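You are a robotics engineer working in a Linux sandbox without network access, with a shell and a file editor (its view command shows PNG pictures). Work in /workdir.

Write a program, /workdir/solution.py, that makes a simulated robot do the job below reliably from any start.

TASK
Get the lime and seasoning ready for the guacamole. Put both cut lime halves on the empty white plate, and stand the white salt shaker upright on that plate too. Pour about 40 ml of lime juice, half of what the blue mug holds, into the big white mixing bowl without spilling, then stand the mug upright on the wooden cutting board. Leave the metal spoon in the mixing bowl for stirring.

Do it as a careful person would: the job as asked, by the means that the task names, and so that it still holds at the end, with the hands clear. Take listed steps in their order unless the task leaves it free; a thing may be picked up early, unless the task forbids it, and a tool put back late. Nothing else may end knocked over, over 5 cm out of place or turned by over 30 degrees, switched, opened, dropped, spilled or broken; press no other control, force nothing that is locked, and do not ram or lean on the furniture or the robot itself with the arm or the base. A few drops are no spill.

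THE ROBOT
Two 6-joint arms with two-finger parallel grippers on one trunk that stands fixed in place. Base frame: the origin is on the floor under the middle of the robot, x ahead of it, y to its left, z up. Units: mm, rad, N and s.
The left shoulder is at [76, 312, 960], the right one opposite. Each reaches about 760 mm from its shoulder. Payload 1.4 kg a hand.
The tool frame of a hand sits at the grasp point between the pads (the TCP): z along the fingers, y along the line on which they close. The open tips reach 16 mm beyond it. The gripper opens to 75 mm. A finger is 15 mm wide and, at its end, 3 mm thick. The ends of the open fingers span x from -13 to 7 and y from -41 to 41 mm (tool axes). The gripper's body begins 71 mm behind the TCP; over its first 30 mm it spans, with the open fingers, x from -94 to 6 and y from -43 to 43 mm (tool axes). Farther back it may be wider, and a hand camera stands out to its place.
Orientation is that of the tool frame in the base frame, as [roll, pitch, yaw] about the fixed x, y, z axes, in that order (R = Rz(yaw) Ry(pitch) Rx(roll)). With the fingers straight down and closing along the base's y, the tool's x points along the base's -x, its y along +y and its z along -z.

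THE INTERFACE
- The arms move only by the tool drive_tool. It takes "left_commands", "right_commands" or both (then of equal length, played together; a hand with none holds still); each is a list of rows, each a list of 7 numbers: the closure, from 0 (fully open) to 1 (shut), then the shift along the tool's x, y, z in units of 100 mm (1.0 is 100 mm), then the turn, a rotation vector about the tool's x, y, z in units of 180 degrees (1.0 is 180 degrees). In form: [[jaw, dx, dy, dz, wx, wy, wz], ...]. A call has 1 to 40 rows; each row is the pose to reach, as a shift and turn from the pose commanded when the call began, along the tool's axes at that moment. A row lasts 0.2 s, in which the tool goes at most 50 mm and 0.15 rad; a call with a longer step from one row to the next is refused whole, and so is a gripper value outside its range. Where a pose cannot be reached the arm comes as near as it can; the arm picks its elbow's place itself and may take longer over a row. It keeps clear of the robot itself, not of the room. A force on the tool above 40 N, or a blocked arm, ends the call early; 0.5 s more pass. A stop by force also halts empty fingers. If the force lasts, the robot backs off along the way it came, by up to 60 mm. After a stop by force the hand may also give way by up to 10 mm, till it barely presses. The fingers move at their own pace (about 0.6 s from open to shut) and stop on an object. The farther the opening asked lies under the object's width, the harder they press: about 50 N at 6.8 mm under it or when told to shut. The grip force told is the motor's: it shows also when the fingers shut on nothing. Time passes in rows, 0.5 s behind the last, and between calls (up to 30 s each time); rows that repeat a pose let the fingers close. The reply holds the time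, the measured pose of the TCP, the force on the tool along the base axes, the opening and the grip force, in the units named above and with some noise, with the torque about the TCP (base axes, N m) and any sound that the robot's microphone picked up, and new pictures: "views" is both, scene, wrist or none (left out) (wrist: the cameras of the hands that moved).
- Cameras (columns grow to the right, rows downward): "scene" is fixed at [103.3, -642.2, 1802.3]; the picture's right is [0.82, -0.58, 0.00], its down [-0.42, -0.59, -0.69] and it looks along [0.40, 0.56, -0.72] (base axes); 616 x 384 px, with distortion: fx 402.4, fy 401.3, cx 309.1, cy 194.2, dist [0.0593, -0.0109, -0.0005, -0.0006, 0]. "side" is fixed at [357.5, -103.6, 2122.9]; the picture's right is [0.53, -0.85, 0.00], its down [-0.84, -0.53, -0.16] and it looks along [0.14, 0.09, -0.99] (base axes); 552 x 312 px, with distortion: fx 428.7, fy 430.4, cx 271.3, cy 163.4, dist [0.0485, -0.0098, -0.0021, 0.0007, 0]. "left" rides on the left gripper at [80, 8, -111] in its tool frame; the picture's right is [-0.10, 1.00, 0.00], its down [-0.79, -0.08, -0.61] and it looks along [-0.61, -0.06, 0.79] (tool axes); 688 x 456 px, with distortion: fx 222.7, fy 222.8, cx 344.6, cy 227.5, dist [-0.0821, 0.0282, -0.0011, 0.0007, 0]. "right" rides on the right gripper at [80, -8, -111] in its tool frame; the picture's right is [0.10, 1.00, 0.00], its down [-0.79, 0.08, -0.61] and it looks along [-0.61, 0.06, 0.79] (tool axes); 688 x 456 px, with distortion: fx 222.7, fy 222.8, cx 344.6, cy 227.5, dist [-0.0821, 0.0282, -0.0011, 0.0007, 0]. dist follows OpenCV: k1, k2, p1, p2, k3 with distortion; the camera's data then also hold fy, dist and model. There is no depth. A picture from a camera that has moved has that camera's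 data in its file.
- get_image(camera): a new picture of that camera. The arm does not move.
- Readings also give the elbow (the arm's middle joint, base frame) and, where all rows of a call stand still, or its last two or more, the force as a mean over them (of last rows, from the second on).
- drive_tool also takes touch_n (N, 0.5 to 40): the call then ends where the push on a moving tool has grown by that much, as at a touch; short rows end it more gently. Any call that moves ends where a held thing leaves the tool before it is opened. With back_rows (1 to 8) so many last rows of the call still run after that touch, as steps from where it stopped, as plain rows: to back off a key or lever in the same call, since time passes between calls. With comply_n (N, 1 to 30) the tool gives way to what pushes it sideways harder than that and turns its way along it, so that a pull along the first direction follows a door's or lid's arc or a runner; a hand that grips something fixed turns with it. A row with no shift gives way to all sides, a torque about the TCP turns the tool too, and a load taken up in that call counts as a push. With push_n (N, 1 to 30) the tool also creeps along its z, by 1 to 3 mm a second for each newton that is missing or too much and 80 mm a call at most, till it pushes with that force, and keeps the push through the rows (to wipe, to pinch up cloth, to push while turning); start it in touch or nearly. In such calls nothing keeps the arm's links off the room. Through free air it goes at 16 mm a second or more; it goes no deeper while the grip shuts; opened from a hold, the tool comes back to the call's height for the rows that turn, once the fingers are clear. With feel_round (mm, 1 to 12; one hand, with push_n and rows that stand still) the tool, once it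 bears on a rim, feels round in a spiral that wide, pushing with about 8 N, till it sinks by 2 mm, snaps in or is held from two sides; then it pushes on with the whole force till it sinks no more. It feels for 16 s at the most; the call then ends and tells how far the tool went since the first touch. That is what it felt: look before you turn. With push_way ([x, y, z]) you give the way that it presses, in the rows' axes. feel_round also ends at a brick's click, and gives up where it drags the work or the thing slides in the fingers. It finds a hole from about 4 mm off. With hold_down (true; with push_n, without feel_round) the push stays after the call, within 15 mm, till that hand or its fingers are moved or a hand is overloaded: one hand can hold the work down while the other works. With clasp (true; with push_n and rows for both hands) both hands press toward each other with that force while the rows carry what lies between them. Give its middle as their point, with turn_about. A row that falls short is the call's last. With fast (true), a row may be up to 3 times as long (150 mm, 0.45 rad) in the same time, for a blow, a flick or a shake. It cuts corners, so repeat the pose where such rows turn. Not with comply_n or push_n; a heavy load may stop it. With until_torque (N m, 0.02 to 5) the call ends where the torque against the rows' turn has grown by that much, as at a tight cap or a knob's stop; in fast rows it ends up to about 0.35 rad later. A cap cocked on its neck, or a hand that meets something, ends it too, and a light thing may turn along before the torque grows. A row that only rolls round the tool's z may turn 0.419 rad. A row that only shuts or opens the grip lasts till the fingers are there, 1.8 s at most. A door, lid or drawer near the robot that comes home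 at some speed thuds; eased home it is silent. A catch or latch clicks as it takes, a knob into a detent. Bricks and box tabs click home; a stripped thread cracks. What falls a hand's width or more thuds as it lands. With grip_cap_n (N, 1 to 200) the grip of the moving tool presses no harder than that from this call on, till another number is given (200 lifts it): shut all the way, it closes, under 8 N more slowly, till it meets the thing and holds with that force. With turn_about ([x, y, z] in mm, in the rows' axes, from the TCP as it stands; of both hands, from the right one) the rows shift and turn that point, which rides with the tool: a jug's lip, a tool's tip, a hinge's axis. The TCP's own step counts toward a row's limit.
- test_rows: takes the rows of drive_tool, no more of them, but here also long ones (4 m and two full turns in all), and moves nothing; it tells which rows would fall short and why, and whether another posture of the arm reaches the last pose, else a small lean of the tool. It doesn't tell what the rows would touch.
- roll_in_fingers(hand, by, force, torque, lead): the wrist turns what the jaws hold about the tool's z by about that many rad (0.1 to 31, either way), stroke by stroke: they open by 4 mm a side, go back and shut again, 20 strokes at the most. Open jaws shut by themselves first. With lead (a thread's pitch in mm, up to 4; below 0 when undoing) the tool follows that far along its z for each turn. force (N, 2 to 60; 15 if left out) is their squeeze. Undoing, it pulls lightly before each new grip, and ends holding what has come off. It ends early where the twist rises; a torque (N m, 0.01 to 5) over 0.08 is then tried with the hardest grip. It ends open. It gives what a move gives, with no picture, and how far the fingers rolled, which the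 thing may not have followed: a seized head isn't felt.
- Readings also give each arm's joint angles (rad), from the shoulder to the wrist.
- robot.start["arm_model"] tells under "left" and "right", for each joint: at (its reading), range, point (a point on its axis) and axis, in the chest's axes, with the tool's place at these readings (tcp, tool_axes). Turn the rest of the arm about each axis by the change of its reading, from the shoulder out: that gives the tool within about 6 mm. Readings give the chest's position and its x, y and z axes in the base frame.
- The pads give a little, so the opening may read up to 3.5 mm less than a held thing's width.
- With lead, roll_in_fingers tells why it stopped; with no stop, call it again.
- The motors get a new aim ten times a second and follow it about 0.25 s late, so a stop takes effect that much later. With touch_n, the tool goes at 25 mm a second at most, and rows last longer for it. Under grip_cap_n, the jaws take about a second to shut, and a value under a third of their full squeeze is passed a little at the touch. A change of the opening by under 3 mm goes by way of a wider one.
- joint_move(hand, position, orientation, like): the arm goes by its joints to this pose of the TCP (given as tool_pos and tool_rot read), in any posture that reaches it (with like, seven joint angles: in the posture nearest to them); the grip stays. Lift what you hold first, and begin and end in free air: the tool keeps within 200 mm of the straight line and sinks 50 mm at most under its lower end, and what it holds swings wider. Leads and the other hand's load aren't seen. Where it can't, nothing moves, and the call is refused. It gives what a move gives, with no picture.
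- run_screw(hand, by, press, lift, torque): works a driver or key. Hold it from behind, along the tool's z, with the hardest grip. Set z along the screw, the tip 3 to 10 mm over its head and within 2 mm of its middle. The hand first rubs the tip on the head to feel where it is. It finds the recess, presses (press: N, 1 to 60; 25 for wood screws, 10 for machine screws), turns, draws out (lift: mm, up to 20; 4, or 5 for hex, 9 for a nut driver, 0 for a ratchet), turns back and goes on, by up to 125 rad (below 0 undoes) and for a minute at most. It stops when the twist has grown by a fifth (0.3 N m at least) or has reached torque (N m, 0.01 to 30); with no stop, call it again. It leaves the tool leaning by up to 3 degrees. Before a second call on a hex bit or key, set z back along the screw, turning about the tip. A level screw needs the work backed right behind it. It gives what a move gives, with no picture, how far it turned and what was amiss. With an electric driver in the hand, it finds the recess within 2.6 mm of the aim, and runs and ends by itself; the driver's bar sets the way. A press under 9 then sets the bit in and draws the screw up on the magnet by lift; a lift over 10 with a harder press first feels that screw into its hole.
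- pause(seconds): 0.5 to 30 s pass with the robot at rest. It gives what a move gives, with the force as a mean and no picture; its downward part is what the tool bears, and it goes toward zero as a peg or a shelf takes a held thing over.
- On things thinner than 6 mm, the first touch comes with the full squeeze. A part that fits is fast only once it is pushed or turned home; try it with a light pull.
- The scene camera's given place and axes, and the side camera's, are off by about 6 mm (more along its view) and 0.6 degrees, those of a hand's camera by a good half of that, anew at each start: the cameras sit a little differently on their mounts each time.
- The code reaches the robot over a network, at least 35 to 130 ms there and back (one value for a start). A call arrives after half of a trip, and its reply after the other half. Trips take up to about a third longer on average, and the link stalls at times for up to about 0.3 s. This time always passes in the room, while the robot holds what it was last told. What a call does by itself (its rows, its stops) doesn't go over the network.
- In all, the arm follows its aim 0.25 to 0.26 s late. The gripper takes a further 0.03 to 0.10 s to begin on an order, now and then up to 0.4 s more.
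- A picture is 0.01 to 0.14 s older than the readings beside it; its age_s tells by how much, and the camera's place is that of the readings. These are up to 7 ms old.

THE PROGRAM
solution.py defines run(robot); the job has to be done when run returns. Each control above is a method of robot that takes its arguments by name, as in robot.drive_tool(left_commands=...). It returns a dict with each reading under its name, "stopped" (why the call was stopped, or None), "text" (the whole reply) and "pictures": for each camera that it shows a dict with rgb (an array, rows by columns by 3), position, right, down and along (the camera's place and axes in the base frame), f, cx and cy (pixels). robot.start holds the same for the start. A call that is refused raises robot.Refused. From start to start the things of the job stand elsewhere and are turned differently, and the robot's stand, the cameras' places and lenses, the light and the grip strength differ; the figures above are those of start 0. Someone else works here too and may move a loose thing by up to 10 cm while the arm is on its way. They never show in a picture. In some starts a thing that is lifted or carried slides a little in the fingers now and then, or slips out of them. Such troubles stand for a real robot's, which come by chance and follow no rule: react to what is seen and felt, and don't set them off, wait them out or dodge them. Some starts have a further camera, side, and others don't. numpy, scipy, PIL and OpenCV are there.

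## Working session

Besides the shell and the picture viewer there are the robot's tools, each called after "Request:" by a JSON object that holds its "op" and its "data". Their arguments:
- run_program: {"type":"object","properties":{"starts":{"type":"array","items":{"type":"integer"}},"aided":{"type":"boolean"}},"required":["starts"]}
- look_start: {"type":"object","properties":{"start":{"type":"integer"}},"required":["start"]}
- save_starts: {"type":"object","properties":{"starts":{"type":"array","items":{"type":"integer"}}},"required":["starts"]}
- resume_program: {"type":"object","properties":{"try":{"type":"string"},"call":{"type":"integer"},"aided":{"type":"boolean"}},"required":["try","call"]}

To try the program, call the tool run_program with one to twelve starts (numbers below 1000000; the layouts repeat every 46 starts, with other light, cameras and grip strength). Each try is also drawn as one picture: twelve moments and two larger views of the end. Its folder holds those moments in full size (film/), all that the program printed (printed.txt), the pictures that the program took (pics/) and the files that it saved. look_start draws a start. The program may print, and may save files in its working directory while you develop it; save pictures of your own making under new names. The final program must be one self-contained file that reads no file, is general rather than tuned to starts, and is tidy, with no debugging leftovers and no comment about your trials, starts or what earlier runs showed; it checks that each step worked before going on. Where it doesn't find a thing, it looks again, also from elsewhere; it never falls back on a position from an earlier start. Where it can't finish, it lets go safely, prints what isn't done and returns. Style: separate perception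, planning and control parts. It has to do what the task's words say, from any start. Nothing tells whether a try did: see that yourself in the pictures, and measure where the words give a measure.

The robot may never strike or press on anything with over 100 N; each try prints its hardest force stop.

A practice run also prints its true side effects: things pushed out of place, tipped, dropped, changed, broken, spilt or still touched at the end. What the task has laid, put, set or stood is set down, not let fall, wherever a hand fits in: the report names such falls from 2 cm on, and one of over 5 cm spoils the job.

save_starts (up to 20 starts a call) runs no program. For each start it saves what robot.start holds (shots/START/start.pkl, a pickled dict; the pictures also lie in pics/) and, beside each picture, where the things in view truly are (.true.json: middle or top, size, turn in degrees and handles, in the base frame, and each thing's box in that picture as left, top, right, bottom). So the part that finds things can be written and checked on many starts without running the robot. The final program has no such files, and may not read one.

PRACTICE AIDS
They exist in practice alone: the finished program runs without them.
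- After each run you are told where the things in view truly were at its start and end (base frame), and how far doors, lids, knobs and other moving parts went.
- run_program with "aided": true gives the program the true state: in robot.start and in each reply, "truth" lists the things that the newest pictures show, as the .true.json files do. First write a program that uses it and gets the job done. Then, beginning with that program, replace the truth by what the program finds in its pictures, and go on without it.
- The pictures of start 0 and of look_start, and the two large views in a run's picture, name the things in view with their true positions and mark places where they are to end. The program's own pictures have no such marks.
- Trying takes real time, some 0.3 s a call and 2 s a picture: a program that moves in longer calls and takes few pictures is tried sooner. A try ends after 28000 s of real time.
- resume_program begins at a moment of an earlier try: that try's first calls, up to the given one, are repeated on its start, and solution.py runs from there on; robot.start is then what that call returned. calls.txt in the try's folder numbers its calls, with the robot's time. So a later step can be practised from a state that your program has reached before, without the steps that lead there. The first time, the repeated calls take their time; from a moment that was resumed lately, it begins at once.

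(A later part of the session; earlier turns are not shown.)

```bash
cd /workdir; cat src/c*.py
```

```text
# ======================================================================================
# PLANNING: many candidate poses are rated by reach and clearance; ways go by joint angles
# ======================================================================================

ROOMY = 45.0  # a gap that is as good as any larger one
TRAVEL_GAP = 22.0
HOVER = 65.0  # how far before a grasp or a setting down the straight way begins
HEAVY = 2.0  # the weight from which a load's sag matters
MOST_DROOP = 13.5 * DEG  # how far the hand may hang below its aim
EASY = 1.2  # the cost of a plan that isn't worth bettering by a stop on the way
SECOND_STOP = 2.0  # the cost of needing a further stop
TURNS = np.arange(-180, 180, 7.5) * DEG
PARKED = {hand: hand_pose((270, -380 * MIRROR[hand], 1150), 0.0, 35 * DEG) for hand in HANDS}
PAD = np.array([1.0, 0.0, 10.0])  # the middle of the fingertips' pads
SPOON_NECK = np.array([-58.0, 0.0, 14.0])


@dataclass
class Grip:
    opening: float  # on the way to the thing
    release: float  # on the way from it
    force: float
    widths: tuple  # the openings that a good hold may read
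    press: float = 0.0  # how far the fingertips go on down before they shut


GRIPS = {"lime": Grip(74, 62, 14, (36, 54)), "salt": Grip(72, 60, 25, (30, 44)),
         "mug": Grip(36, 32, 60, (0.8, 22)), "spoon": Grip(34, 26, 20, (1.2, 16), 6.0)}


class Room:
    """What an arm has to keep clear of."""

    def __init__(self, world, hand, without=()):
        names = [name for name in world.anchors if name not in without and world.holders[name] != hand]
        self.to_board = inverse(world.pose("board"))
        self.walls = [(inverse(world.pose(name)), shape_of(name).walls) for name in names if shape_of(name).walls]
        self.balls = [placed(world.pose(name), shape_of(name).knobs) for name in names
                      if shape_of(name).knobs is not None] + world.leaning_spoon

    def ground_gap(self, spheres):
        """The least gap to counter and board."""
        beyond = np.abs(carry(self.to_board, spheres[..., :3]) - UP * BOARD_THICKNESS / 2)
        beyond -= np.r_[BOARD_HALF, BOARD_THICKNESS / 2]
        board = np.linalg.norm(np.maximum(beyond, 0), axis=-1) + np.minimum(beyond.max(-1), 0)
        return (np.minimum(board, spheres[..., 2] - COUNTER_TOP) - spheres[..., 3]).min(-1)

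    def thing_gap(self, spheres):
        """The least gap to the things and to whatever stands behind the board."""
        centres, radii = spheres[..., :3].reshape(-1, 3), spheres[..., 3].ravel()
        gap = np.minimum(ROOMY + radii, BOARD_HALF[0] + 25 - carry(self.to_board, centres)[:, 0])
        for to_thing, walls in self.walls:
            local = carry(to_thing, centres)
            near = np.flatnonzero(np.linalg.norm(local, axis=1) < 150 + ROOMY + radii)
            section = np.c_[np.hypot(local[near, 0], local[near, 1]), local[near, 2]]
            for r0, z0, r1, z1, thickness in walls:
                start, run = np.array([r0, z0]), np.array([r1 - r0, z1 - z0])
                nearest = start + np.clip((section - start) @ run / (run @ run), 0, 1)[:, None] * run
                gap[near] = np.minimum(gap[near], np.linalg.norm(section - nearest, axis=1) - thickness)
        for balls in self.balls:
            low, high = (balls[:, :3] - balls[:, 3:]).min(0), (balls[:, :3] + balls[:, 3:]).max(0)
            near = np.flatnonzero(np.linalg.norm(centres - np.clip(centres, low, high), axis=1) < ROOMY + radii)
            gap[near] = np.minimum(gap[near], (cdist(centres[near], balls[:, :3]) - balls[:, 3]).min(1))
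        return (gap - radii).reshape(spheres.shape[:-1]).min(-1)

    def gap(self, spheres):
        return np.minimum(self.ground_gap(spheres), self.thing_gap(spheres))


def worry(margin, scale=5.0):
    """The cost of a small margin; endless where none is left."""
    return np.where(margin > 0, np.exp(-np.maximum(margin, 0) / scale), np.inf)


def add_cost(costs, cost_of, poses):
    """Add to the costs of those poses that aren't ruled out yet."""
    able = np.flatnonzero(np.isfinite(costs))
    if len(able):
        costs[able] += cost_of(poses[able])


def combinations(*values):
    """Arrays that together run through every combination of the values."""
    return [array.ravel() for array in np.meshgrid(*values, indexing="ij")]


def backed_off(tool, distance):
    """Tool poses drawn back along the fingers and upward: the way of open fingers."""
    return shift(distance * unit(0.6 * UP - tool[..., :3, 2])) @ tool


def lifted(tool, distance):
    """Tool poses raised and drawn back a little: the way of a load."""
    return shift(distance * unit(3 * UP - tool[..., :3, 2])) @ tool


def straight_way(arm, start, goal):
    """Joint angles along the straight way between two tool poses."""
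    twist = twist_between(start, goal)
    count = 1 + int(max(np.linalg.norm(twist[:3]) / 4, np.linalg.norm(twist[3:]) / DEG))
    return arm.solve(np.array([nudged(start, twist * k) for k in np.linspace(0, 1, count + 1)]))[0]


class Planner:
    """Plans for one arm in the room as it is known now, without some things."""

    def __init__(self, world, hand, without=()):
        self.world, self.hand, self.arm = world, hand, world.arm(hand)
        self.room = Room(world, hand, without)
        self.load = world.load_of(hand) if world.load_of(hand) not in without else None

    def heading(self, place):
        return bearing(place - ARM_BASE[self.hand])

    def cost(self, tools, opening):
        """How near tool poses are to the arm's limits and to bumping into something."""
        def bumping(angles):
            body, fingers = arm_spheres(self.hand, self.arm.frames(angles), opening)
            return 2 * worry(self.room.gap(body)) + worry(self.room.thing_gap(fingers), 4.0)

        angles, slack = self.arm.solve(tools)
        costs = worry(slack - 0.5) + 0.1 * (angles[:, 4] - np.pi / 2) ** 2 + 0.03 * angles[:, 5] ** 2
        add_cost(costs, bumping, angles)
        return costs

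    def visit_cost(self, tools, opening, costs=0.0):
        """The cost of coming to tool poses and of leaving them along the straight ways."""
        costs = costs + 0.3 * worry(self.arm.solve(lifted(tools, HOVER))[1] + 3)
        add_cost(costs, lambda tools: self.cost(tools, opening), tools)
        for distance in (12, 25, 45, HOVER):
            add_cost(costs, lambda tools: 0.15 * self.cost(backed_off(tools, distance), opening), tools)
        return costs

    def droop_cost(self, tools, name, in_hand):
        """The cost of how far the hand hangs below its aim with this thing in it."""
        if shape_of(name).weight < HEAVY:
            return np.zeros(len(tools))
        angles = self.arm.solve(tools)[0]
        give = arm_give(self.hand, angles, carry(in_hand, [shape_of(name).centre])[0])
        aims = self.arm.read_pose(angles + 0.9 * shape_of(name).weight * give)
        droop = np.arccos(np.clip((np.sum(aims[:, :3, :3] * tools[:, :3, :3], (1, 2)) - 1) / 2, -1, 1))
        return np.exp(np.minimum(droop - MOST_DROOP, 5 * DEG) / (1.2 * DEG))

    def setting(self, name, in_hand, poses, costs):
        """The best of these poses for setting down a thing so held, and its cost."""
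        def load_cost(tools):
            spheres = [placed(lifted(tools, height) @ in_hand, shape_of(name).spheres) for height in (0, 15, 30)]
            return worry(self.room.thing_gap(np.concatenate(spheres, 1)) + 2, 8.0)

        tools = poses @ inverse(in_hand)
        costs = self.visit_cost(tools, GRIPS[kind_of(name)].release, costs)
        add_cost(costs, load_cost, tools)
        add_cost(costs, lambda tools: self.droop_cost(tools, name, in_hand), tools)
        return poses[costs.argmin()], costs.min()

    def raised(self, angles, height):
        """A posture with the tool so much higher, drawn toward the robot as far as that needs."""
        tool = self.arm.frames(angles)[3]
        inward = -level(self.heading(tool[:3, 3]))
        across = np.cross(inward, UP)
        options = [nudged(tool, np.r_[height * UP + back * inward, -across * rise * DEG])
                   for back, rise in itertools.product((0, 20, 45, 80, 130), (0, 10, 20))]
        found, slack = self.arm.solve(np.array(options))
        return found[np.argmax(np.minimum(slack, 3))]

    def detours(self, start, goal):
        heights = (0, 30, 60, 100, 150, 200)
        outs, ins = ([end] + [self.raised(end, height) for height in heights[1:]] for end in (start, goal))
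        for i, j in sorted(itertools.product(range(len(heights)), repeat=2), key=lambda ij: sum(ij) + max(ij)):
            yield [start, outs[i], ins[j], goal]
        parked = self.arm.solve(PARKED[self.hand])[0]
        for i, j in itertools.product((1, 3, 5), repeat=2):
            yield [start, outs[i], np.r_[outs[i][0], parked[1:]], np.r_[ins[j][0], parked[1:]], ins[j], goal]

    def route(self, goal):
        """Joint angles from where the arm is to a tool pose, clear of everything and no higher than needed."""
        start, (goal, slack) = self.world.angles(self.hand), self.arm.solve(goal)
        if slack < -6:
            raise Trouble("the place is out of reach")
        room, best, best_lack = copy.copy(self.room), None, np.inf
        room.balls = room.balls + [self.world.spheres(other) + [0, 0, 0, 15] for other in HANDS if other != self.hand]
        for stops in self.detours(start, goal):
            path = np.vstack([np.linspace(a, b, 2 + int(np.abs(b - a).max() / 0.02)) for a, b in zip(stops, stops[1:])])
            frames = self.arm.frames(path)
            parts = list(arm_spheres(self.hand, frames, self.world.opening[self.hand]))
            if self.load:
                poses = frames[3] @ self.world.in_hand(self.load)
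                parts.append(placed(poses, shape_of(self.load).spheres))
                if self.load == "mug" and tilt_of(poses).max() > max(25 * DEG, tilt_of(poses[[0, -1]]).max() + DEG):
                    continue
            way = np.r_[0, np.cumsum(np.linalg.norm(np.diff(frames[3][:, :3, 3], axis=0), axis=1))]
            gaps = np.array([room.gap(spheres) for spheres in parts])
            wanted = np.minimum(np.minimum(gaps[:, :1] + 0.2 * way, gaps[:, -1:] + 0.2 * (way[-1] - way)), TRAVEL_GAP)
            lack = (wanted - gaps).max()
            if lack < best_lack:
                best, best_lack = path, lack
            if lack < 2:
                break
        if best_lack > TRAVEL_GAP / 2:
            raise Trouble("there is no free way")
        return best


# ---- goals: goal(planner, name, in_hand) tells the best pose for a thing so held, and its cost


def on_plate(world, name):
    if name not in world.anchors or "plate" not in world.anchors or world.holders[name]:
        return False
    return np.linalg.norm((world.place(name) - world.place("plate"))[:2]) < (42 if name == "salt" else 68)


def all_turns(places, costs):
    """Upright poses at these places, turned every way, with the places' costs."""
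    return (shift(places)[:, None] @ spin(2, TURNS)).reshape(-1, 4, 4), np.repeat(costs, len(TURNS))


def onto_plate(planner, name, in_hand):
    """The lime halves go to the edge of the plate's floor and leave room for the salt."""
    world = planner.world
    middle = world.place("plate") + PLATE_FLOOR * UP
    inner = middle + np.vstack([[0, 0, 0], ring(15, 0, 0, 8)[:, :3], ring(28, 0, 0, 16)[:, :3]])
    if name == "salt":
        return planner.setting(name, in_hand, *all_turns(inner, np.zeros(len(inner))))
    outer = middle + np.vstack([ring(43, 0, 0, 20), ring(33, 0, 0, 16)])[:, :3]
    room = cdist(outer, inner)
    for other in LIMES:
        if other != name and on_plate(world, other):
            room = np.minimum(room, cdist([world.place(other)], inner))
    costs = 1.5 * worry(room.max(1) - FOOTPRINT["lime"] - FOOTPRINT["salt"], 9.0) - (outer - middle)[:, 0] / 1000
    return planner.setting(name, in_hand, *all_turns(outer, costs + 0.05))


def board_spots(world, name, step):
    """Places on the board that are well away from its edges and from the other things."""
    size, spots = FOOTPRINT[kind_of(name)], grid(world.place("board"), BOARD_HALF, step) + BOARD_TOP * UP
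    spots = spots[world.on_board(spots, size + 20)]
    for other in world.anchors:
        if other not in (name, "board", "plate"):
            outline = carry(world.pose(other), np.vstack([solid.corners for solid in shape_of(other).solids]))
            spots = spots[cdist(spots[:, :2], outline[:, :2]).min(1) > size + 15]
            spots = spots[np.linalg.norm((spots - world.place(other))[:, :2], axis=1) > FOOTPRINT[kind_of(other)]]
    return spots


def onto_board(planner, name, in_hand):
    """Somewhere in easy reach on the board, clear of the ways that the spoon has to take."""
    world = planner.world
    spots = board_spots(world, name, 30)
    costs = np.linalg.norm((spots - ARM_BASE[planner.hand])[:, :2], axis=1) / 1000
    if name != "spoon" and "spoon" in world.anchors:
        base = min(ARM_BASE.values(), key=lambda base: np.linalg.norm(base - world.place("spoon")))
        ways = np.vstack([np.linspace(base, world.place(end), 30) for end in ("spoon", "bowl")])
        costs += 1.5 * np.exp(-(cdist(spots[:, :2], ways[:, :2]).min(1) / 110) ** 2)
    best = np.argsort(costs)[:30]
    return planner.setting(name, in_hand, *all_turns(spots[best], costs[best]))


def into_bowl(planner, name, in_hand):
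    """The hand rolls over, so that the spoon's head comes to the bowl's floor with its handle over the rim."""
    floor = planner.world.place("bowl") + BOWL_FLOOR * UP
    heading, pitch, roll, along = combinations(planner.heading(floor) + np.arange(-45, 46, 15) * DEG,
                                               np.arange(30, 94, 7) * DEG, np.arange(-135, 136, 9) * DEG, (-40, -25, -10, 5))
    poses = hand_pose([0, 0, 0], heading, pitch) @ spin(2, roll) @ in_hand
    slope = np.arcsin(-poses[:, 2, 0])
    poses[:, :3, 3] = floor + along[:, None] * level(bearing(poses[:, :3, 0]))
    spheres = placed(poses, SPOON_SPHERES)
    poses[:, 2, 3] += floor[2] - (spheres[..., 2] - spheres[..., 3]).min(1)

    def leaning(poses):
        gap = planner.room.thing_gap(placed(poses, SPOON_SPHERES[SPOON_SPHERES[:, 0] < -60]))
        return worry(gap, 3.0) + gap / 50

    costs = np.where(np.abs(slope - 46 * DEG) < 14 * DEG, ((slope - 46 * DEG) / (25 * DEG)) ** 2, np.inf)
    add_cost(costs, leaning, poses)
    costs = planner.visit_cost(poses @ inverse(in_hand), GRIPS[name].release, costs)
    return poses[costs.argmin()], costs.min()


@dataclass
class Pour:
    """Ways of tilting the mug sideways about its lip; each field may hold many."""
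    lip: np.ndarray  # the place over which the lip stays, as high as the mug's lowest point
    way: np.ndarray  # the bearing toward which the mug tilts
    side: np.ndarray  # 1 or -1: the lip is a quarter turn left or right of the handle

    def __getitem__(self, index):
        return Pour(self.lip[index], self.way[index], self.side[index])

    def pose(self, tilt):
        return (shift(self.lip + MUG_HEIGHT * np.cos(tilt) * UP) @ spin(2, self.way) @ spin(1, tilt)
                @ shift([-MUG_WALL, 0, -MUG_HEIGHT]) @ spin(2, -self.side * np.pi / 2))


def over_bowl(planner, name, in_hand):
    """The mug pours near the bowl's middle, above its rim and toward the scene camera; this tells a Pour."""
    rim = planner.world.place("bowl") + BOWL_HEIGHT * UP
    offsets = np.vstack([[0, 0, 0], ring(25, 0, 0, 6)[:, :3], ring(50, 0, 0, 12)[:, :3]])
    index, height, way, side = combinations(np.arange(len(offsets)), (14, 26), np.arange(30, 170, 10) * DEG, (-1, 1))
    pours = Pour(rim + offsets[index] + height[:, None] * UP, planner.heading(rim) - side * way, side)
    costs = (np.linalg.norm(offsets[index] + 12 * level(pours.way), axis=1) / 60) ** 4 + height / 150
    costs += 0.2 * (1 - np.cos(pours.way - bearing(planner.world.scene_eye - rim)))
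    for tilt in np.array([80, 66, 48]) * DEG:
        tools = pours.pose(tilt) @ inverse(in_hand)
        add_cost(costs, lambda tools: (planner.cost(tools, 14) + planner.droop_cost(tools, name, in_hand)) / 2, tools)
        add_cost(costs, lambda pours: worry(planner.room.gap(placed(pours.pose(tilt), SHAPES[name].spheres))), pours)
    return pours[costs.argmin()], costs.min()


# ---- grasps


@dataclass
class Move:
    """A grasp and the goal that it is chosen for."""
    cost: float
    hand: str = None
    tool: np.ndarray = None
    goal: object = None


def pinch(point, depth, heading, pitch, cost=0.0):
    """Holds on a point of the spoon, with the fingertips so far below it."""
    askew = np.array([0, -8, 8, -16, 16]) * DEG
    place = point + (6 * np.cos(pitch) + 5 * np.sin(pitch) - depth) * UP
    return hand_pose(place, heading + askew, pitch) @ shift(-PAD), cost + (askew / (20 * DEG)) ** 2


def holds_on(name):
    """Lists of tool poses in a thing's frame, with their costs; those of one list hold it much alike."""
    kind = kind_of(name)
    if kind == "lime":
        return [(hand_pose(22 * UP, TURNS, pitch * DEG), 0.0) for pitch in (20, 28, 35, 41, 46, 50, 53)]
    if kind == "salt":
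        return [(hand_pose(height * UP, TURNS, pitch * DEG) @ shift([3, 0, -depth]), cost)
                for height, depth, cost in ((68, 0, 0.0), (79, 4, 0.1), (84, 10, 0.5))
                for pitch in (40, 50, 58, 65, 71, 76, 80, 83)]
    if kind == "spoon":
        return [pinch(np.array([x, 0, z]), z - 2, end, pitch * DEG, cost) for end in (0, np.pi)
                for x, z, cost in ((-108, 7, 0.0), (-122, 5, 0.2)) for pitch in (18, 28, 37, 44)]
    return [(hand_pose([[61, 0, 55]], np.pi, pitch * DEG), 0.0) for pitch in (40, 48, 55, 62, 68, 74)]


def holds_for_a_stop(name):
    """Holds that will do for turning a thing or for bringing it nearer."""
    if name == "spoon":
        return [pinch(SPOON_NECK, 3, end, pitch * DEG) for end in (0, np.pi) for pitch in (5, 15, 25, 33, 40, 46, 51)]
    if name == "salt":
        return holds_on(name) + [(hand_pose(83 * UP, TURNS, pitch * DEG) @ shift([3, 0, -depth]), depth / 15)
                                 for depth in (15, 19) for pitch in (80, 83, 85)]
    if name == "mug":
        return holds_on(name) + [
            (hand_pose((MUG_HEIGHT - 11) * UP + side * MUG_WALL * level(part + np.pi / 2), part, pitch * DEG)
             @ shift([2, 0, -2]), 0.0)
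            for side in (-1, 1) for pitch in (10, 25, 40, 55) for part in np.array_split(TURNS, 16)]
    return holds_on(name)


def plan_grasp(world, name, goal, holds):
    """The move that is best for taking the thing and for the goal after that."""
    pose, best = world.pose(name), Move(np.inf)
    options = []
    for hand in HANDS:
        taker, carrier = Planner(world, hand), Planner(world, hand, [name])
        for tools, extra in holds:
            costs = taker.visit_cost(pose @ tools, GRIPS[kind_of(name)].opening, extra)
            tool = tools[costs.argmin()]
            options.append((costs.min() + carrier.droop_cost([pose] @ tool, name, inverse(tool))[0], carrier, tool))
    for cost, carrier, tool in sorted(options, key=lambda option: option[0]):
        if cost < best.cost:
            cost += goal(carrier, name, inverse(tool))[1]
            best = min(best, Move(cost, carrier.hand, pose @ tool, goal), key=lambda move: move.cost)
    return best


def stop_on_the_way(world, name, goal):
    """A goal: a pose on the board from which the thing is easily brought to this goal."""
    spots = np.vstack([world.place(name), board_spots(world, name, 45)])
    apart = np.linalg.norm((spots - world.place(name))[:, :2], axis=1)
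    spots = spots[np.argsort(apart)[:12 if name == "mug" else 40]]
    poses, costs = all_turns(spots, np.full(len(spots), np.inf))
    for hand in HANDS:
        planner = Planner(world, hand, [name])
        options = [(np.min(extra) + goal(planner, name, inverse(tools[0]))[1], tools[0])
                   for tools, extra in holds_on(name)]
        for rest, tool in sorted(options, key=lambda option: option[0])[:4]:
            costs = np.minimum(costs, planner.visit_cost(poses @ tool, GRIPS[kind_of(name)].opening, rest))
    if shape_of(name).round:
        costs = np.repeat(costs.reshape(len(spots), -1).min(1), len(TURNS))
    else:
        easy = np.argsort(costs)[:200]
        turns = np.abs(wrap(bearing(poses[:, None, :3, 0]) - bearing(poses[easy, :3, 0])))
        gone = cdist(poses[:, :2, 3], poses[easy, :2, 3])
        costs = np.minimum(costs, np.min(costs[easy] + SECOND_STOP + turns / (40 * DEG) + gone / 200, 1))
    if name == "spoon":
        costs[~world.on_board(carry(poses, [[SPOON_END, 0, 0]])[:, 0], 10)] = np.inf
        poses = np.vstack([poses @ spin(0, lean * DEG) for lean in (0, -20, 20)])
        costs = np.r_[costs, costs + 0.2, costs + 0.2]
    return lambda planner, name, in_hand: planner.setting(name, in_hand, poses, costs)


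def plan_move(world, name, goal):
    """The move to the goal or, where that is hard, to a stop from which it is easier."""
    move = plan_grasp(world, name, goal, holds_on(name))
    if move.cost > EASY:
        detour = plan_grasp(world, name, stop_on_the_way(world, name, goal), holds_for_a_stop(name))
        if detour.cost + 0.4 < move.cost:
            return detour
    if not move.hand:
        raise Trouble(f"the {name} is out of reach")
    return move


def plan_look(world, point, slant):
    """A free hand and a tool pose from which its camera looks down on a point at about this slant."""
    best = Move(np.inf)
    for hand in (hand for hand in HANDS if not world.load_of(hand)):
        planner = Planner(world, hand)
        heading, pitch, aside, distance = combinations(planner.heading(point) + np.array([-30, 0, 30]) * DEG,
                                                       np.arange(5, 60, 6) * DEG, np.array([14, 22, 30, 36]) * DEG,
                                                       (150, 180, 220, 270, 330))
        tools = hand_pose([0, 0, 0], heading, pitch)
        cameras = tools @ world.mounts[hand] @ spin(0, aside)
        tools[:, :3, 3] = point - distance[:, None] * cameras[:, :3, 2] - cameras[:, :3, 3]
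        costs = ((np.arccos(-cameras[:, 2, 2]) - slant) / (20 * DEG)) ** 2 + distance / 400
        add_cost(costs, lambda tools: planner.cost(tools, FULL_OPENING), tools)
        add_cost(costs, lambda tools: planner.cost(shift(-18 * UP) @ tools, FULL_OPENING), tools)
        add_cost(costs, lambda tools: worry(tools[:, 2, 3] - BOARD_TOP - 50), tools)
        best = min(best, Move(costs.min(), hand, tools[costs.argmin()]), key=lambda move: move.cost)
    if not best.hand:
        raise Trouble("no hand can look there")
    return best
```

```bash
cd /workdir; cat src/d*.py
```

```text
# ======================================================================================
# CONTROL: ways become rows for the robot; what the soft joints fall short is made up for
# ======================================================================================

FRICTION = np.array([0.2, 0.45, 0.45, 0.25, 0.28, 0.12]) * DEG
PITCH_JOINTS = np.array([False, True, True, True, False, False])
MOST_BIAS = np.array([1.0, 1.5, 1.5, 2.5, 2.0, 2.0]) * DEG


class Body:
    """Moves the arms and the fingers, and keeps the world's readings fresh.

    A joint's aim leads its angle by the sag under the load, by the rub of its friction,
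    and by a bias: what these two leave unexplained.
    """

    def __init__(self, robot, world):
        self.robot, self.world = robot, world
        self.note(robot.start)
        self.aim = dict(world.read)
        self.rub = {hand: np.zeros(6) for hand in HANDS}
        self.closure = dict.fromkeys(HANDS, 0.0)
        self.weight = dict.fromkeys(HANDS, 0.0)
        self.cameras = [name for name in ("scene", "side") if name in robot.start["pictures"]]
        world.scene_eye = np.array(robot.start["pictures"]["scene"]["position"], float)
        for hand in HANDS:
            world.mounts[hand] = inverse(world.read[hand]) @ camera_pose(robot.start["pictures"][hand])

    def note(self, reply):
        for hand in HANDS:
            pose = shift(reply[hand + "_tool_pos"])
            pose[:3, :3] = Rotation.from_euler("xyz", reply[hand + "_tool_rot"]).as_matrix()
            self.world.note_arm(hand, pose, reply[hand + "_width"])

    def picture(self, camera):
        view = View(camera, self.robot.get_image(camera=camera)["pictures"][camera])
        if camera in HANDS:
            self.world.note_arm(camera, view.given @ inverse(self.world.mounts[camera]), self.world.opening[camera])
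        return view

    def wait(self, seconds):
        self.note(self.robot.pause(seconds=seconds))

    def holds(self, hand):
        """Whether the shut fingers have something of the load's width between them."""
        load = self.world.load_of(hand)
        return bool(load) and self.world.opening[hand] > GRIPS[kind_of(load)].widths[0]

    def guess_aim(self, hand):
        """Work the aim out from the readings, after a call that didn't get to its end."""
        angles = self.world.angles(hand)
        sag = self.weight[hand] * self.give(hand, angles)
        self.rub[hand] = -np.clip(sag, -FRICTION, FRICTION)
        self.aim[hand] = self.world.arm(hand).read_pose(angles + sag + self.rub[hand])

    def correct_aim(self, hand):
        """An empty hand in free air trails its aim by friction alone; any more is an error in the aim."""
        angles = self.world.angles(hand)
        lead = self.world.arm(hand).true_angles(self.aim[hand]) - angles
        if np.any(np.abs(lead) > FRICTION + DEG):
            self.aim[hand] = self.world.arm(hand).read_pose(angles + self.rub[hand])

    def send(self, hand, poses, **options):
        """Drive through poses, as the robot reads them, one for each row."""
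        while len(poses):
            steps = inverse(self.aim[hand]) @ poses[:40]
            turns = Rotation.from_matrix(steps[:, :3, :3]).as_rotvec()
            rows = np.c_[np.full(len(steps), self.closure[hand]), steps[:, :3, 3] / 100, turns / np.pi]
            try:
                reply = self.robot.drive_tool(**{hand + "_commands": rows.tolist()}, **options)
            except self.robot.Refused as refusal:
                raise Trouble(f"the robot refused a move: {refusal}") from refusal
            self.note(reply)
            short = re.search(r"out of reach.*?row (\d+)", reply["text"])
            if reply["stopped"] or short:
                self.guess_aim(hand)
            else:
                self.aim[hand] = self.aim[hand] @ steps[-1]
            if reply["stopped"]:
                raise Trouble(f"the {hand} arm was stopped: {reply['stopped']}")
            poses = poses[int(short[1]) if short else 40:]
            if self.world.load_of(hand) and not self.holds(hand):
                raise Trouble(f"the {self.world.load_of(hand)} slipped out")

    def rows_along(self, hand, poses, pace):
        """Poses along these, so many mm apart, that ease in and out."""
        poses = np.concatenate([[self.aim[hand]], poses])
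        twists = np.array([twist_between(a, b) for a, b in zip(poses, poses[1:])])
        sizes = np.maximum(np.linalg.norm(twists[:, :3], axis=1), 300 * np.linalg.norm(twists[:, 3:], axis=1)) + 1e-6
        way = np.r_[0, np.cumsum(sizes)]
        count = int(way[-1] / pace) + 2
        speeds = np.minimum(np.minimum(np.arange(count) + 1, count - np.arange(count)), 2)
        stations = np.cumsum(speeds) / speeds.sum() * way[-1]
        index = np.clip(np.searchsorted(way, stations) - 1, 0, len(twists) - 1)
        rows = [nudged(poses[i], twists[i] * (station - way[i]) / sizes[i]) for i, station in zip(index, stations)]
        return rows + rows[-1:]

    def give(self, hand, angles):
        """How far the joints give way for each newton that the load weighs."""
        load = self.world.load_of(hand)
        return arm_give(hand, angles, carry(self.world.in_hand(load), [shape_of(load).centre])[0] if load else PAD)

    def bias(self, hand):
        angles = self.world.angles(hand)
        lead = self.world.arm(hand).true_angles(self.aim[hand]) - angles
        return lead - self.weight[hand] * self.give(hand, angles) - self.rub[hand]

    def weigh(self, hand):
        """Correct the weight of a freely hanging load by how far the wrist sags."""
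        give, weight = self.give(hand, self.world.angles(hand))[3], self.weight[hand]
        change = self.bias(hand)[3] * give / (give**2 + 0.01**2)
        self.weight[hand] = np.clip(weight + change, 0.75 * weight, 1.3 * weight)

    def follow(self, hand, path, pace, keep_bias=False):
        """Drive along a way of true joint angles.

        Under a heavy load the aim comes back at the end, so that friction bears a part of the weight:
        the robot takes too wide a gap between aim and pose for a blocked arm.
        """
        bias = np.clip(self.bias(hand), -MOST_BIAS, MOST_BIAS) * keep_bias
        sags, rubs = self.weight[hand] * self.give(hand, path), [self.rub[hand]]
        for step, sag in zip(np.diff(path, axis=0), sags):
            limit = FRICTION + 0.1 * np.abs(sag)
            rubs.append(np.clip(rubs[-1] + 5 * step, -limit, limit))
        aims = self.world.arm(hand).read_pose(path + sags + rubs + bias)
        rows, self.rub[hand] = self.rows_along(hand, aims[1:], pace), rubs[-1]
        if self.weight[hand] > HEAVY:
            self.rub[hand] = np.where(PITCH_JOINTS & (sags[-1] < -FRICTION), 0.6 * limit, rubs[-1])
            rows += [rows[-1], self.world.arm(hand).read_pose(path[-1] + sags[-1] + self.rub[hand] + bias)]
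        self.send(hand, np.array(rows))

    def slide(self, hand, goal, pace, keep_bias=False):
        """Go straight to a tool pose."""
        self.follow(hand, straight_way(self.world.arm(hand), self.world.tool(hand), goal), pace, keep_bias)

    def settle(self, hand, goal, tolerance, tries=3):
        """Go on toward a tool pose till the readings are within so many mm of it."""
        for _ in range(tries):
            miss = twist_between(self.world.tool(hand), goal)
            if np.linalg.norm(miss[:3]) + 40 * np.linalg.norm(miss[3:]) < tolerance + 0.4:
                break
            self.slide(hand, goal, 8, keep_bias=True)

    def unload(self, hand):
        """Let what the load stands on take its weight."""
        self.weight[hand] = 0.0
        self.follow(hand, np.array([self.world.angles(hand)] * 2), 8)

    def open(self, hand, opening):
        self.closure[hand] = 1 - opening / FULL_OPENING
        self.send(hand, np.array([self.aim[hand]] * 2))

    def squeeze(self, hand, force):
        """Shut the fingers with this force; tell their opening."""
        self.closure[hand] = 1.0
        self.send(hand, np.array([self.aim[hand]] * 3), grip_cap_n=force)
        return self.world.opening[hand]
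```

```bash
cd /workdir; cat src/e*.py
```

```text
# ======================================================================================
# THE JOB: each step is done, checked, and tried anew where the check fails
# ======================================================================================

SURE = 0.04  # the least sureness at which pictures confirm a thing
TRIES = 5
JUICE_TO_KEEP, JUICE_SLACK = 40.0, 8.0
# The mug's tilt at which it is still safe to carry, at which it is about to pour, and at which half is left.
CARRY_TILT, READY_TILT, HALF_TILT = 48 * DEG, 61 * DEG, 75.4 * DEG
ML_FOR_A_RAD = 4.3 / DEG


class Job:
    def __init__(self, robot):
        self.world = World()
        self.body = Body(robot, self.world)
        self.views = []
        self.last_seen = {}
        self.pour_tilt, self.poured, self.spoon_laid = HALF_TILT, False, False

    # ---- seeing

    def look(self, *cameras, at=()):
        """Take pictures. Search anew for the things looked at, and for others that have moved.

        Tell whether the pictures confirm all the things that were looked at.
        """
        world = self.world
        for name in world.anchors:
            if name in at or world.holders[name]:
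                world.unsettle(name)
        self.views = [self.body.picture(camera) for camera in cameras]
        sureness = world.absorb_all(self.views)
        doubted = [name for name, sure in sureness.items() if not world.holders[name]
                   and sure < (SURE if name in at else -0.15 if "scene" in cameras else -1)]
        if doubted:
            self.views += [self.body.picture(camera) for camera in self.body.cameras if camera not in cameras]
            for name in doubted:
                world.look_for(name, self.views, world.place(name), 130)
            sureness = world.absorb_all(self.views)
        return all(sureness[name] > SURE for name in at)

    def inspect(self, point, slant=30 * DEG, at=()):
        """Look down on a point with a hand's camera."""
        move = plan_look(self.world, point, slant)
        self.make_room(move.hand)
        self.travel(move.hand, move.tool)
        return self.look(move.hand, at=at)

    def survey(self):
        """Find the things that aren't known, from the parked hands and then from above the board."""
        world = self.world
        self.views = [self.body.picture(camera) for camera in (*self.body.cameras, *HANDS)]
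        for view in self.views[-2:]:
            if world.opening[view.name] > 70:
                world.calibrate_mount(view)
        missing = world.survey(self.views)
        for across in (0, -200, 200, -400):
            if missing and "board" in world.anchors:
                fixed = self.views[:len(self.body.cameras)]
                self.inspect(carry(world.pose("board"), [[0, across, BOARD_THICKNESS]])[0], 45 * DEG)
                self.views = fixed + self.views
                missing = world.survey(self.views)

    def lose(self, name):
        self.last_seen[name] = self.world.place(name)
        self.world.forget(name)

    def need(self, *names):
        """Find those of the things that aren't known: where they were last seen, and else anywhere."""
        world = self.world
        if all(name in world.anchors for name in names):
            return
        self.make_room(None)
        self.look(*self.body.cameras, *HANDS)
        for name in names:
            if name not in world.anchors and name in self.last_seen:
                world.look_for(name, self.views, self.last_seen[name], 220)
        if any(name not in world.anchors for name in names):
            self.survey()
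        for name in names:
            if name not in world.anchors:
                raise Trouble(f"the {name} can't be found")

    # ---- moving

    def rise(self):
        """Bring the hands up from wherever they hang, and park them."""
        for hand in HANDS:
            tool = self.world.tool(hand)
            if tool[2, 3] < BOARD_TOP + 60:
                options = hand_pose([tool[0, 3] - 10, tool[1, 3], BOARD_TOP + 60], 0.0, np.arange(10, 60, 5) * DEG)
                slack = self.world.arm(hand).solve(options)[1]
                self.body.slide(hand, options[np.argmax(np.minimum(slack, 5))], 35)
            self.body.slide(hand, PARKED[hand], 35)

    def travel(self, hand, tool):
        if not self.world.load_of(hand):
            self.body.correct_aim(hand)
        self.body.follow(hand, Planner(self.world, hand).route(tool), 22 if self.world.load_of(hand) else 34)
        self.body.settle(hand, tool, 8.0, 2)

    def slide(self, hand, tool, pace, tolerance):
        self.body.slide(hand, tool, pace, keep_bias=True)
        self.body.settle(hand, tool, tolerance)

    def park(self, hand):
        if np.linalg.norm(self.world.tool(hand)[:3, 3] - PARKED[hand][:3, 3]) > 40:
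            self.travel(hand, PARKED[hand])

    def make_room(self, hand):
        for other in HANDS:
            if other != hand and not self.world.load_of(other):
                self.park(other)

    # ---- taking and setting down

    def approach(self, name, hand, tool):
        """Bring the open fingers round a thing, looking twice on the way; tell whether it has stayed for that."""
        world, planned = self.world, self.world.pose(name)
        self.make_room(hand)
        self.body.open(hand, GRIPS[kind_of(name)].opening)
        self.travel(hand, backed_off(tool, HOVER))
        for cameras, distance, tolerance in (((hand, "scene"), 25, 3.0), ((hand,), 0, 1.5)):
            if not self.look(*cameras, at=[name]):
                self.lose(name)
                raise Trouble(f"the {name} isn't where it was")
            moved = twist_between(planned, world.pose(name)) * ([1, 1, 1, 0, 0, not shape_of(name).round])
            aim = nudged(planned, moved) @ inverse(planned) @ tool
            miss = twist_between(tool, aim)
            if np.linalg.norm(miss[:3]) > 14 or np.linalg.norm(miss[3:]) > 15 * DEG:
                self.body.slide(hand, backed_off(tool, HOVER), 14)
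                return False
            self.slide(hand, backed_off(aim, distance), 12, tolerance)
        return True

    def take(self, name, hand):
        world, body, grip = self.world, self.body, GRIPS[kind_of(name)]
        if grip.press:
            body.slide(hand, shift(-grip.press * UP) @ world.tool(hand), 4, keep_bias=True)
        width = body.squeeze(hand, grip.force)
        if not grip.widths[0] < width < grip.widths[1]:
            raise Trouble(f"the fingers shut to {width:.0f} mm on the {name}")
        tool = world.tool(hand)
        world.put_in_hand(name, hand, inverse(tool) @ world.pose(name))
        body.weight[hand] = shape_of(name).weight
        body.slide(hand, lifted(tool, HOVER), 14)
        body.weigh(hand)
        body.settle(hand, lifted(tool, HOVER), 8.0, 1)
        self.look(hand)

    def aim_at(self, name, goal):
        """What the goal tells for the held thing as it is held now."""
        world = self.world
        aim, cost = goal(Planner(world, world.holders[name]), name, world.in_hand(name))
        if not np.isfinite(cost):
            raise Trouble(f"there is no place for the {name} in reach")
        return aim

    def lower(self, name, goal, *support):
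        """Bring a held thing to its goal, looking twice on the way; tell its pose there."""
        world, hand = self.world, self.world.holders[name]
        for count in range(4):
            pose = self.aim_at(name, goal)
            hover = lifted(pose @ inverse(world.in_hand(name)), HOVER)
            if count and np.linalg.norm(twist_between(world.tool(hand), hover) * [1, 1, 1, 150, 150, 150]) < 35:
                break
            self.travel(hand, hover)
            if not self.look(hand, "scene", at=support):
                raise Trouble(f"the {support[0]} isn't under the {name}")
        self.slide(hand, lifted(pose @ inverse(world.in_hand(name)), 20), 12, 3.0)
        self.look(hand)
        tool = pose @ inverse(world.in_hand(name))
        self.body.slide(hand, shift(-2 * UP) @ tool, 6, keep_bias=True)
        self.body.settle(hand, tool, 3.0, 2)
        self.body.unload(hand)
        return pose

    def set_down(self, name, goal, *support):
        hand = self.world.holders[name]
        self.world.put(name, self.lower(name, goal, *support), 4.0)
        self.withdraw(hand, GRIPS[kind_of(name)].release)
        if not self.look(hand, at=[name]):
            self.lose(name)
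            raise Trouble(f"the {name} isn't where it was set down")

    def withdraw(self, hand, opening):
        self.body.weight[hand] = 0.0
        self.body.open(hand, opening)
        self.body.slide(hand, backed_off(self.world.tool(hand), HOVER), 14)

    def fetch(self, name, goal):
        """Take a thing in a way that suits the goal, setting it down on the way where that helps."""
        if self.world.holders[name]:
            self.set_down(name, onto_board)
        for _ in range(6):
            move = plan_move(self.world, name, goal)
            if self.approach(name, move.hand, move.tool):
                self.take(name, move.hand)
                if move.goal is goal:
                    return
                self.set_down(name, move.goal)
        raise Trouble(f"no good hold on the {name} was found")

    # ---- the steps

    def get_ready(self):
        self.rise()
        self.survey()
        self.need("board")

    def put_on_plate(self, name):
        self.need("plate", name)
        if not on_plate(self.world, name):
            self.fetch(name, onto_plate)
            self.set_down(name, onto_plate, "plate")

    def tilt_mug(self, pour, tilt, pace, tolerance):
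        world, hand = self.world, self.world.holders["mug"]
        self.slide(hand, pour.pose(tilt) @ inverse(world.in_hand("mug")), pace, tolerance)

    def pour_out(self, pour):
        """Tilt the mug as far as leaves the juice to keep, and back."""
        world, body, hand = self.world, self.body, self.world.holders["mug"]
        try:
            self.tilt_mug(pour, self.pour_tilt - 2 * DEG, 2.5, 10.0)
            self.look(hand, *body.cameras)
            for _ in range(4):
                short = self.pour_tilt - tilt_of(world.pose("mug"))
                if short > 0.25 * DEG:
                    lip = shift(carry(pour.pose(self.pour_tilt), [MUG_HEIGHT * UP])[0]) @ spin(2, pour.way)
                    body.slide(hand, lip @ spin(1, short) @ inverse(lip) @ world.tool(hand), 2.5, keep_bias=True)
            body.wait(1.0)
        finally:
            self.tilt_mug(pour, READY_TILT, 10, 10.0)

    def juice_left(self):
        """The ml that the scene camera shows in the tilted mug, or None where it shows no clear level."""
        self.look(self.world.holders["mug"], *self.body.cameras)
        amount, fit = self.world.juice(self.views[1])
        print(f"juice {amount:.0f} fit {fit:.2f}")
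        return amount if fit > 0.6 else None

    def pour(self):
        world = self.world
        self.need("bowl", "mug")
        self.fetch("mug", over_bowl)
        hand = world.holders["mug"]
        for _ in range(3):
            pour, bowl = self.aim_at("mug", over_bowl), world.place("bowl")
            self.travel(hand, pour.pose(CARRY_TILT) @ inverse(world.in_hand("mug")))
            if self.look(hand, "scene", at=["bowl"]) and np.linalg.norm(world.place("bowl") - bowl) < 10:
                break
        else:
            raise Trouble("the bowl isn't under the mug")
        self.tilt_mug(pour, READY_TILT, 8, 3.0)
        self.juice_left()
        self.pour_out(pour)
        self.poured = True
        self.juice_left()
        self.tilt_mug(pour, CARRY_TILT, 10, 10.0)

    def stand_mug(self):
        self.need("mug")
        if not self.world.holders["mug"] and not self.mug_stands():
            self.fetch("mug", onto_board)
        if self.world.holders["mug"]:
            self.set_down("mug", onto_board)

    def lay_spoon(self):
        world = self.world
        self.need("bowl")
        if "spoon" not in world.anchors and self.sees_spoon_in_bowl():
            return
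        world.leaning_spoon = []
        self.need("spoon")
        if not world.holders["spoon"]:
            self.inspect(carry(world.pose("spoon"), [SPOON_NECK])[0], at=["spoon"])
        self.fetch("spoon", into_bowl)
        hand = world.holders["spoon"]
        pose = self.lower("spoon", into_bowl, "bowl")
        self.lose("spoon")
        self.withdraw(hand, GRIPS["spoon"].release)
        world.leaning_spoon = [placed(pose, SPOON_SPHERES + [0, 0, 0, 8])]
        if not self.sees_spoon_in_bowl():
            raise Trouble("the spoon doesn't show in the bowl")

    def sees_spoon_in_bowl(self):
        for slant in (20 * DEG, 50 * DEG):
            self.inspect(self.world.place("bowl") + BOWL_HEIGHT * UP, slant, at=["bowl"])
            self.spoon_laid = self.world.spoon_in_bowl(self.views[0]) > 0.16
            if self.spoon_laid:
                break
        return self.spoon_laid

    # ---- what is done

    def mug_stands(self):
        world = self.world
        return "mug" in world.anchors and not world.holders["mug"] and world.on_board(world.place("mug"), 35)

    def steps(self):
        """The steps in their order: what each is for, whether that holds now, and how it is done."""
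        world = self.world
        limes = sorted(LIMES, key=lambda name: world.place(name)[0] if name in world.anchors else np.inf)
        return [*((f"the {name} on the plate", on_plate(world, name), partial(self.put_on_plate, name))
                  for name in (*limes, "salt")),
                ("half of the juice in the bowl", self.poured, self.pour),
                ("the mug on the board", self.poured and self.mug_stands(), self.stand_mug),
                ("the spoon in the bowl", self.spoon_laid, self.lay_spoon)]

    def review(self):
        """Clear the hands away, and see whether all is still in its place."""
        self.make_room(None)
        self.look(*self.body.cameras, *HANDS)

    # ---- coping

    def recover(self):
        """Get the hands out of whatever went wrong, and look how things stand."""
        world, body = self.world, self.body
        for hand in HANDS:
            if world.load_of(hand) and not body.holds(hand):
                self.lose(world.load_of(hand))
            if not world.load_of(hand) and (body.closure[hand] == 1 or world.tool(hand)[2, 3] < BOARD_TOP + 100):
                self.withdraw(hand, min(world.opening[hand] + 25, FULL_OPENING))
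        self.look(*body.cameras)

    def attempt(self, step):
        for count in range(TRIES):
            try:
                if count:
                    self.recover()
                return step()
            except Trouble as trouble:
                print("Trouble:", trouble)
        raise Trouble("too many tries have failed")

    def put_away(self):
        for hand in HANDS:
            if self.world.load_of(hand):
                self.set_down(self.world.load_of(hand), onto_board)
        self.make_room(None)

    def work(self):
        self.attempt(self.get_ready)
        for _ in range(16):
            if all(holds for _, holds, _ in self.steps()):
                self.attempt(self.review)
            left = [step for _, holds, step in self.steps() if not holds]
            if not left:
                return
            self.attempt(left[0])
        raise Trouble("things don't stay in their places")


def run(robot):
    job = Job(robot)
    try:
        job.work()
        print("All is done.")
    except Trouble as trouble:
        print("Giving up:", trouble)
        with contextlib.suppress(Trouble):
            job.attempt(job.put_away)
        print("Not done:", "; ".join(purpose for purpose, holds, _ in job.steps() if not holds))
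```

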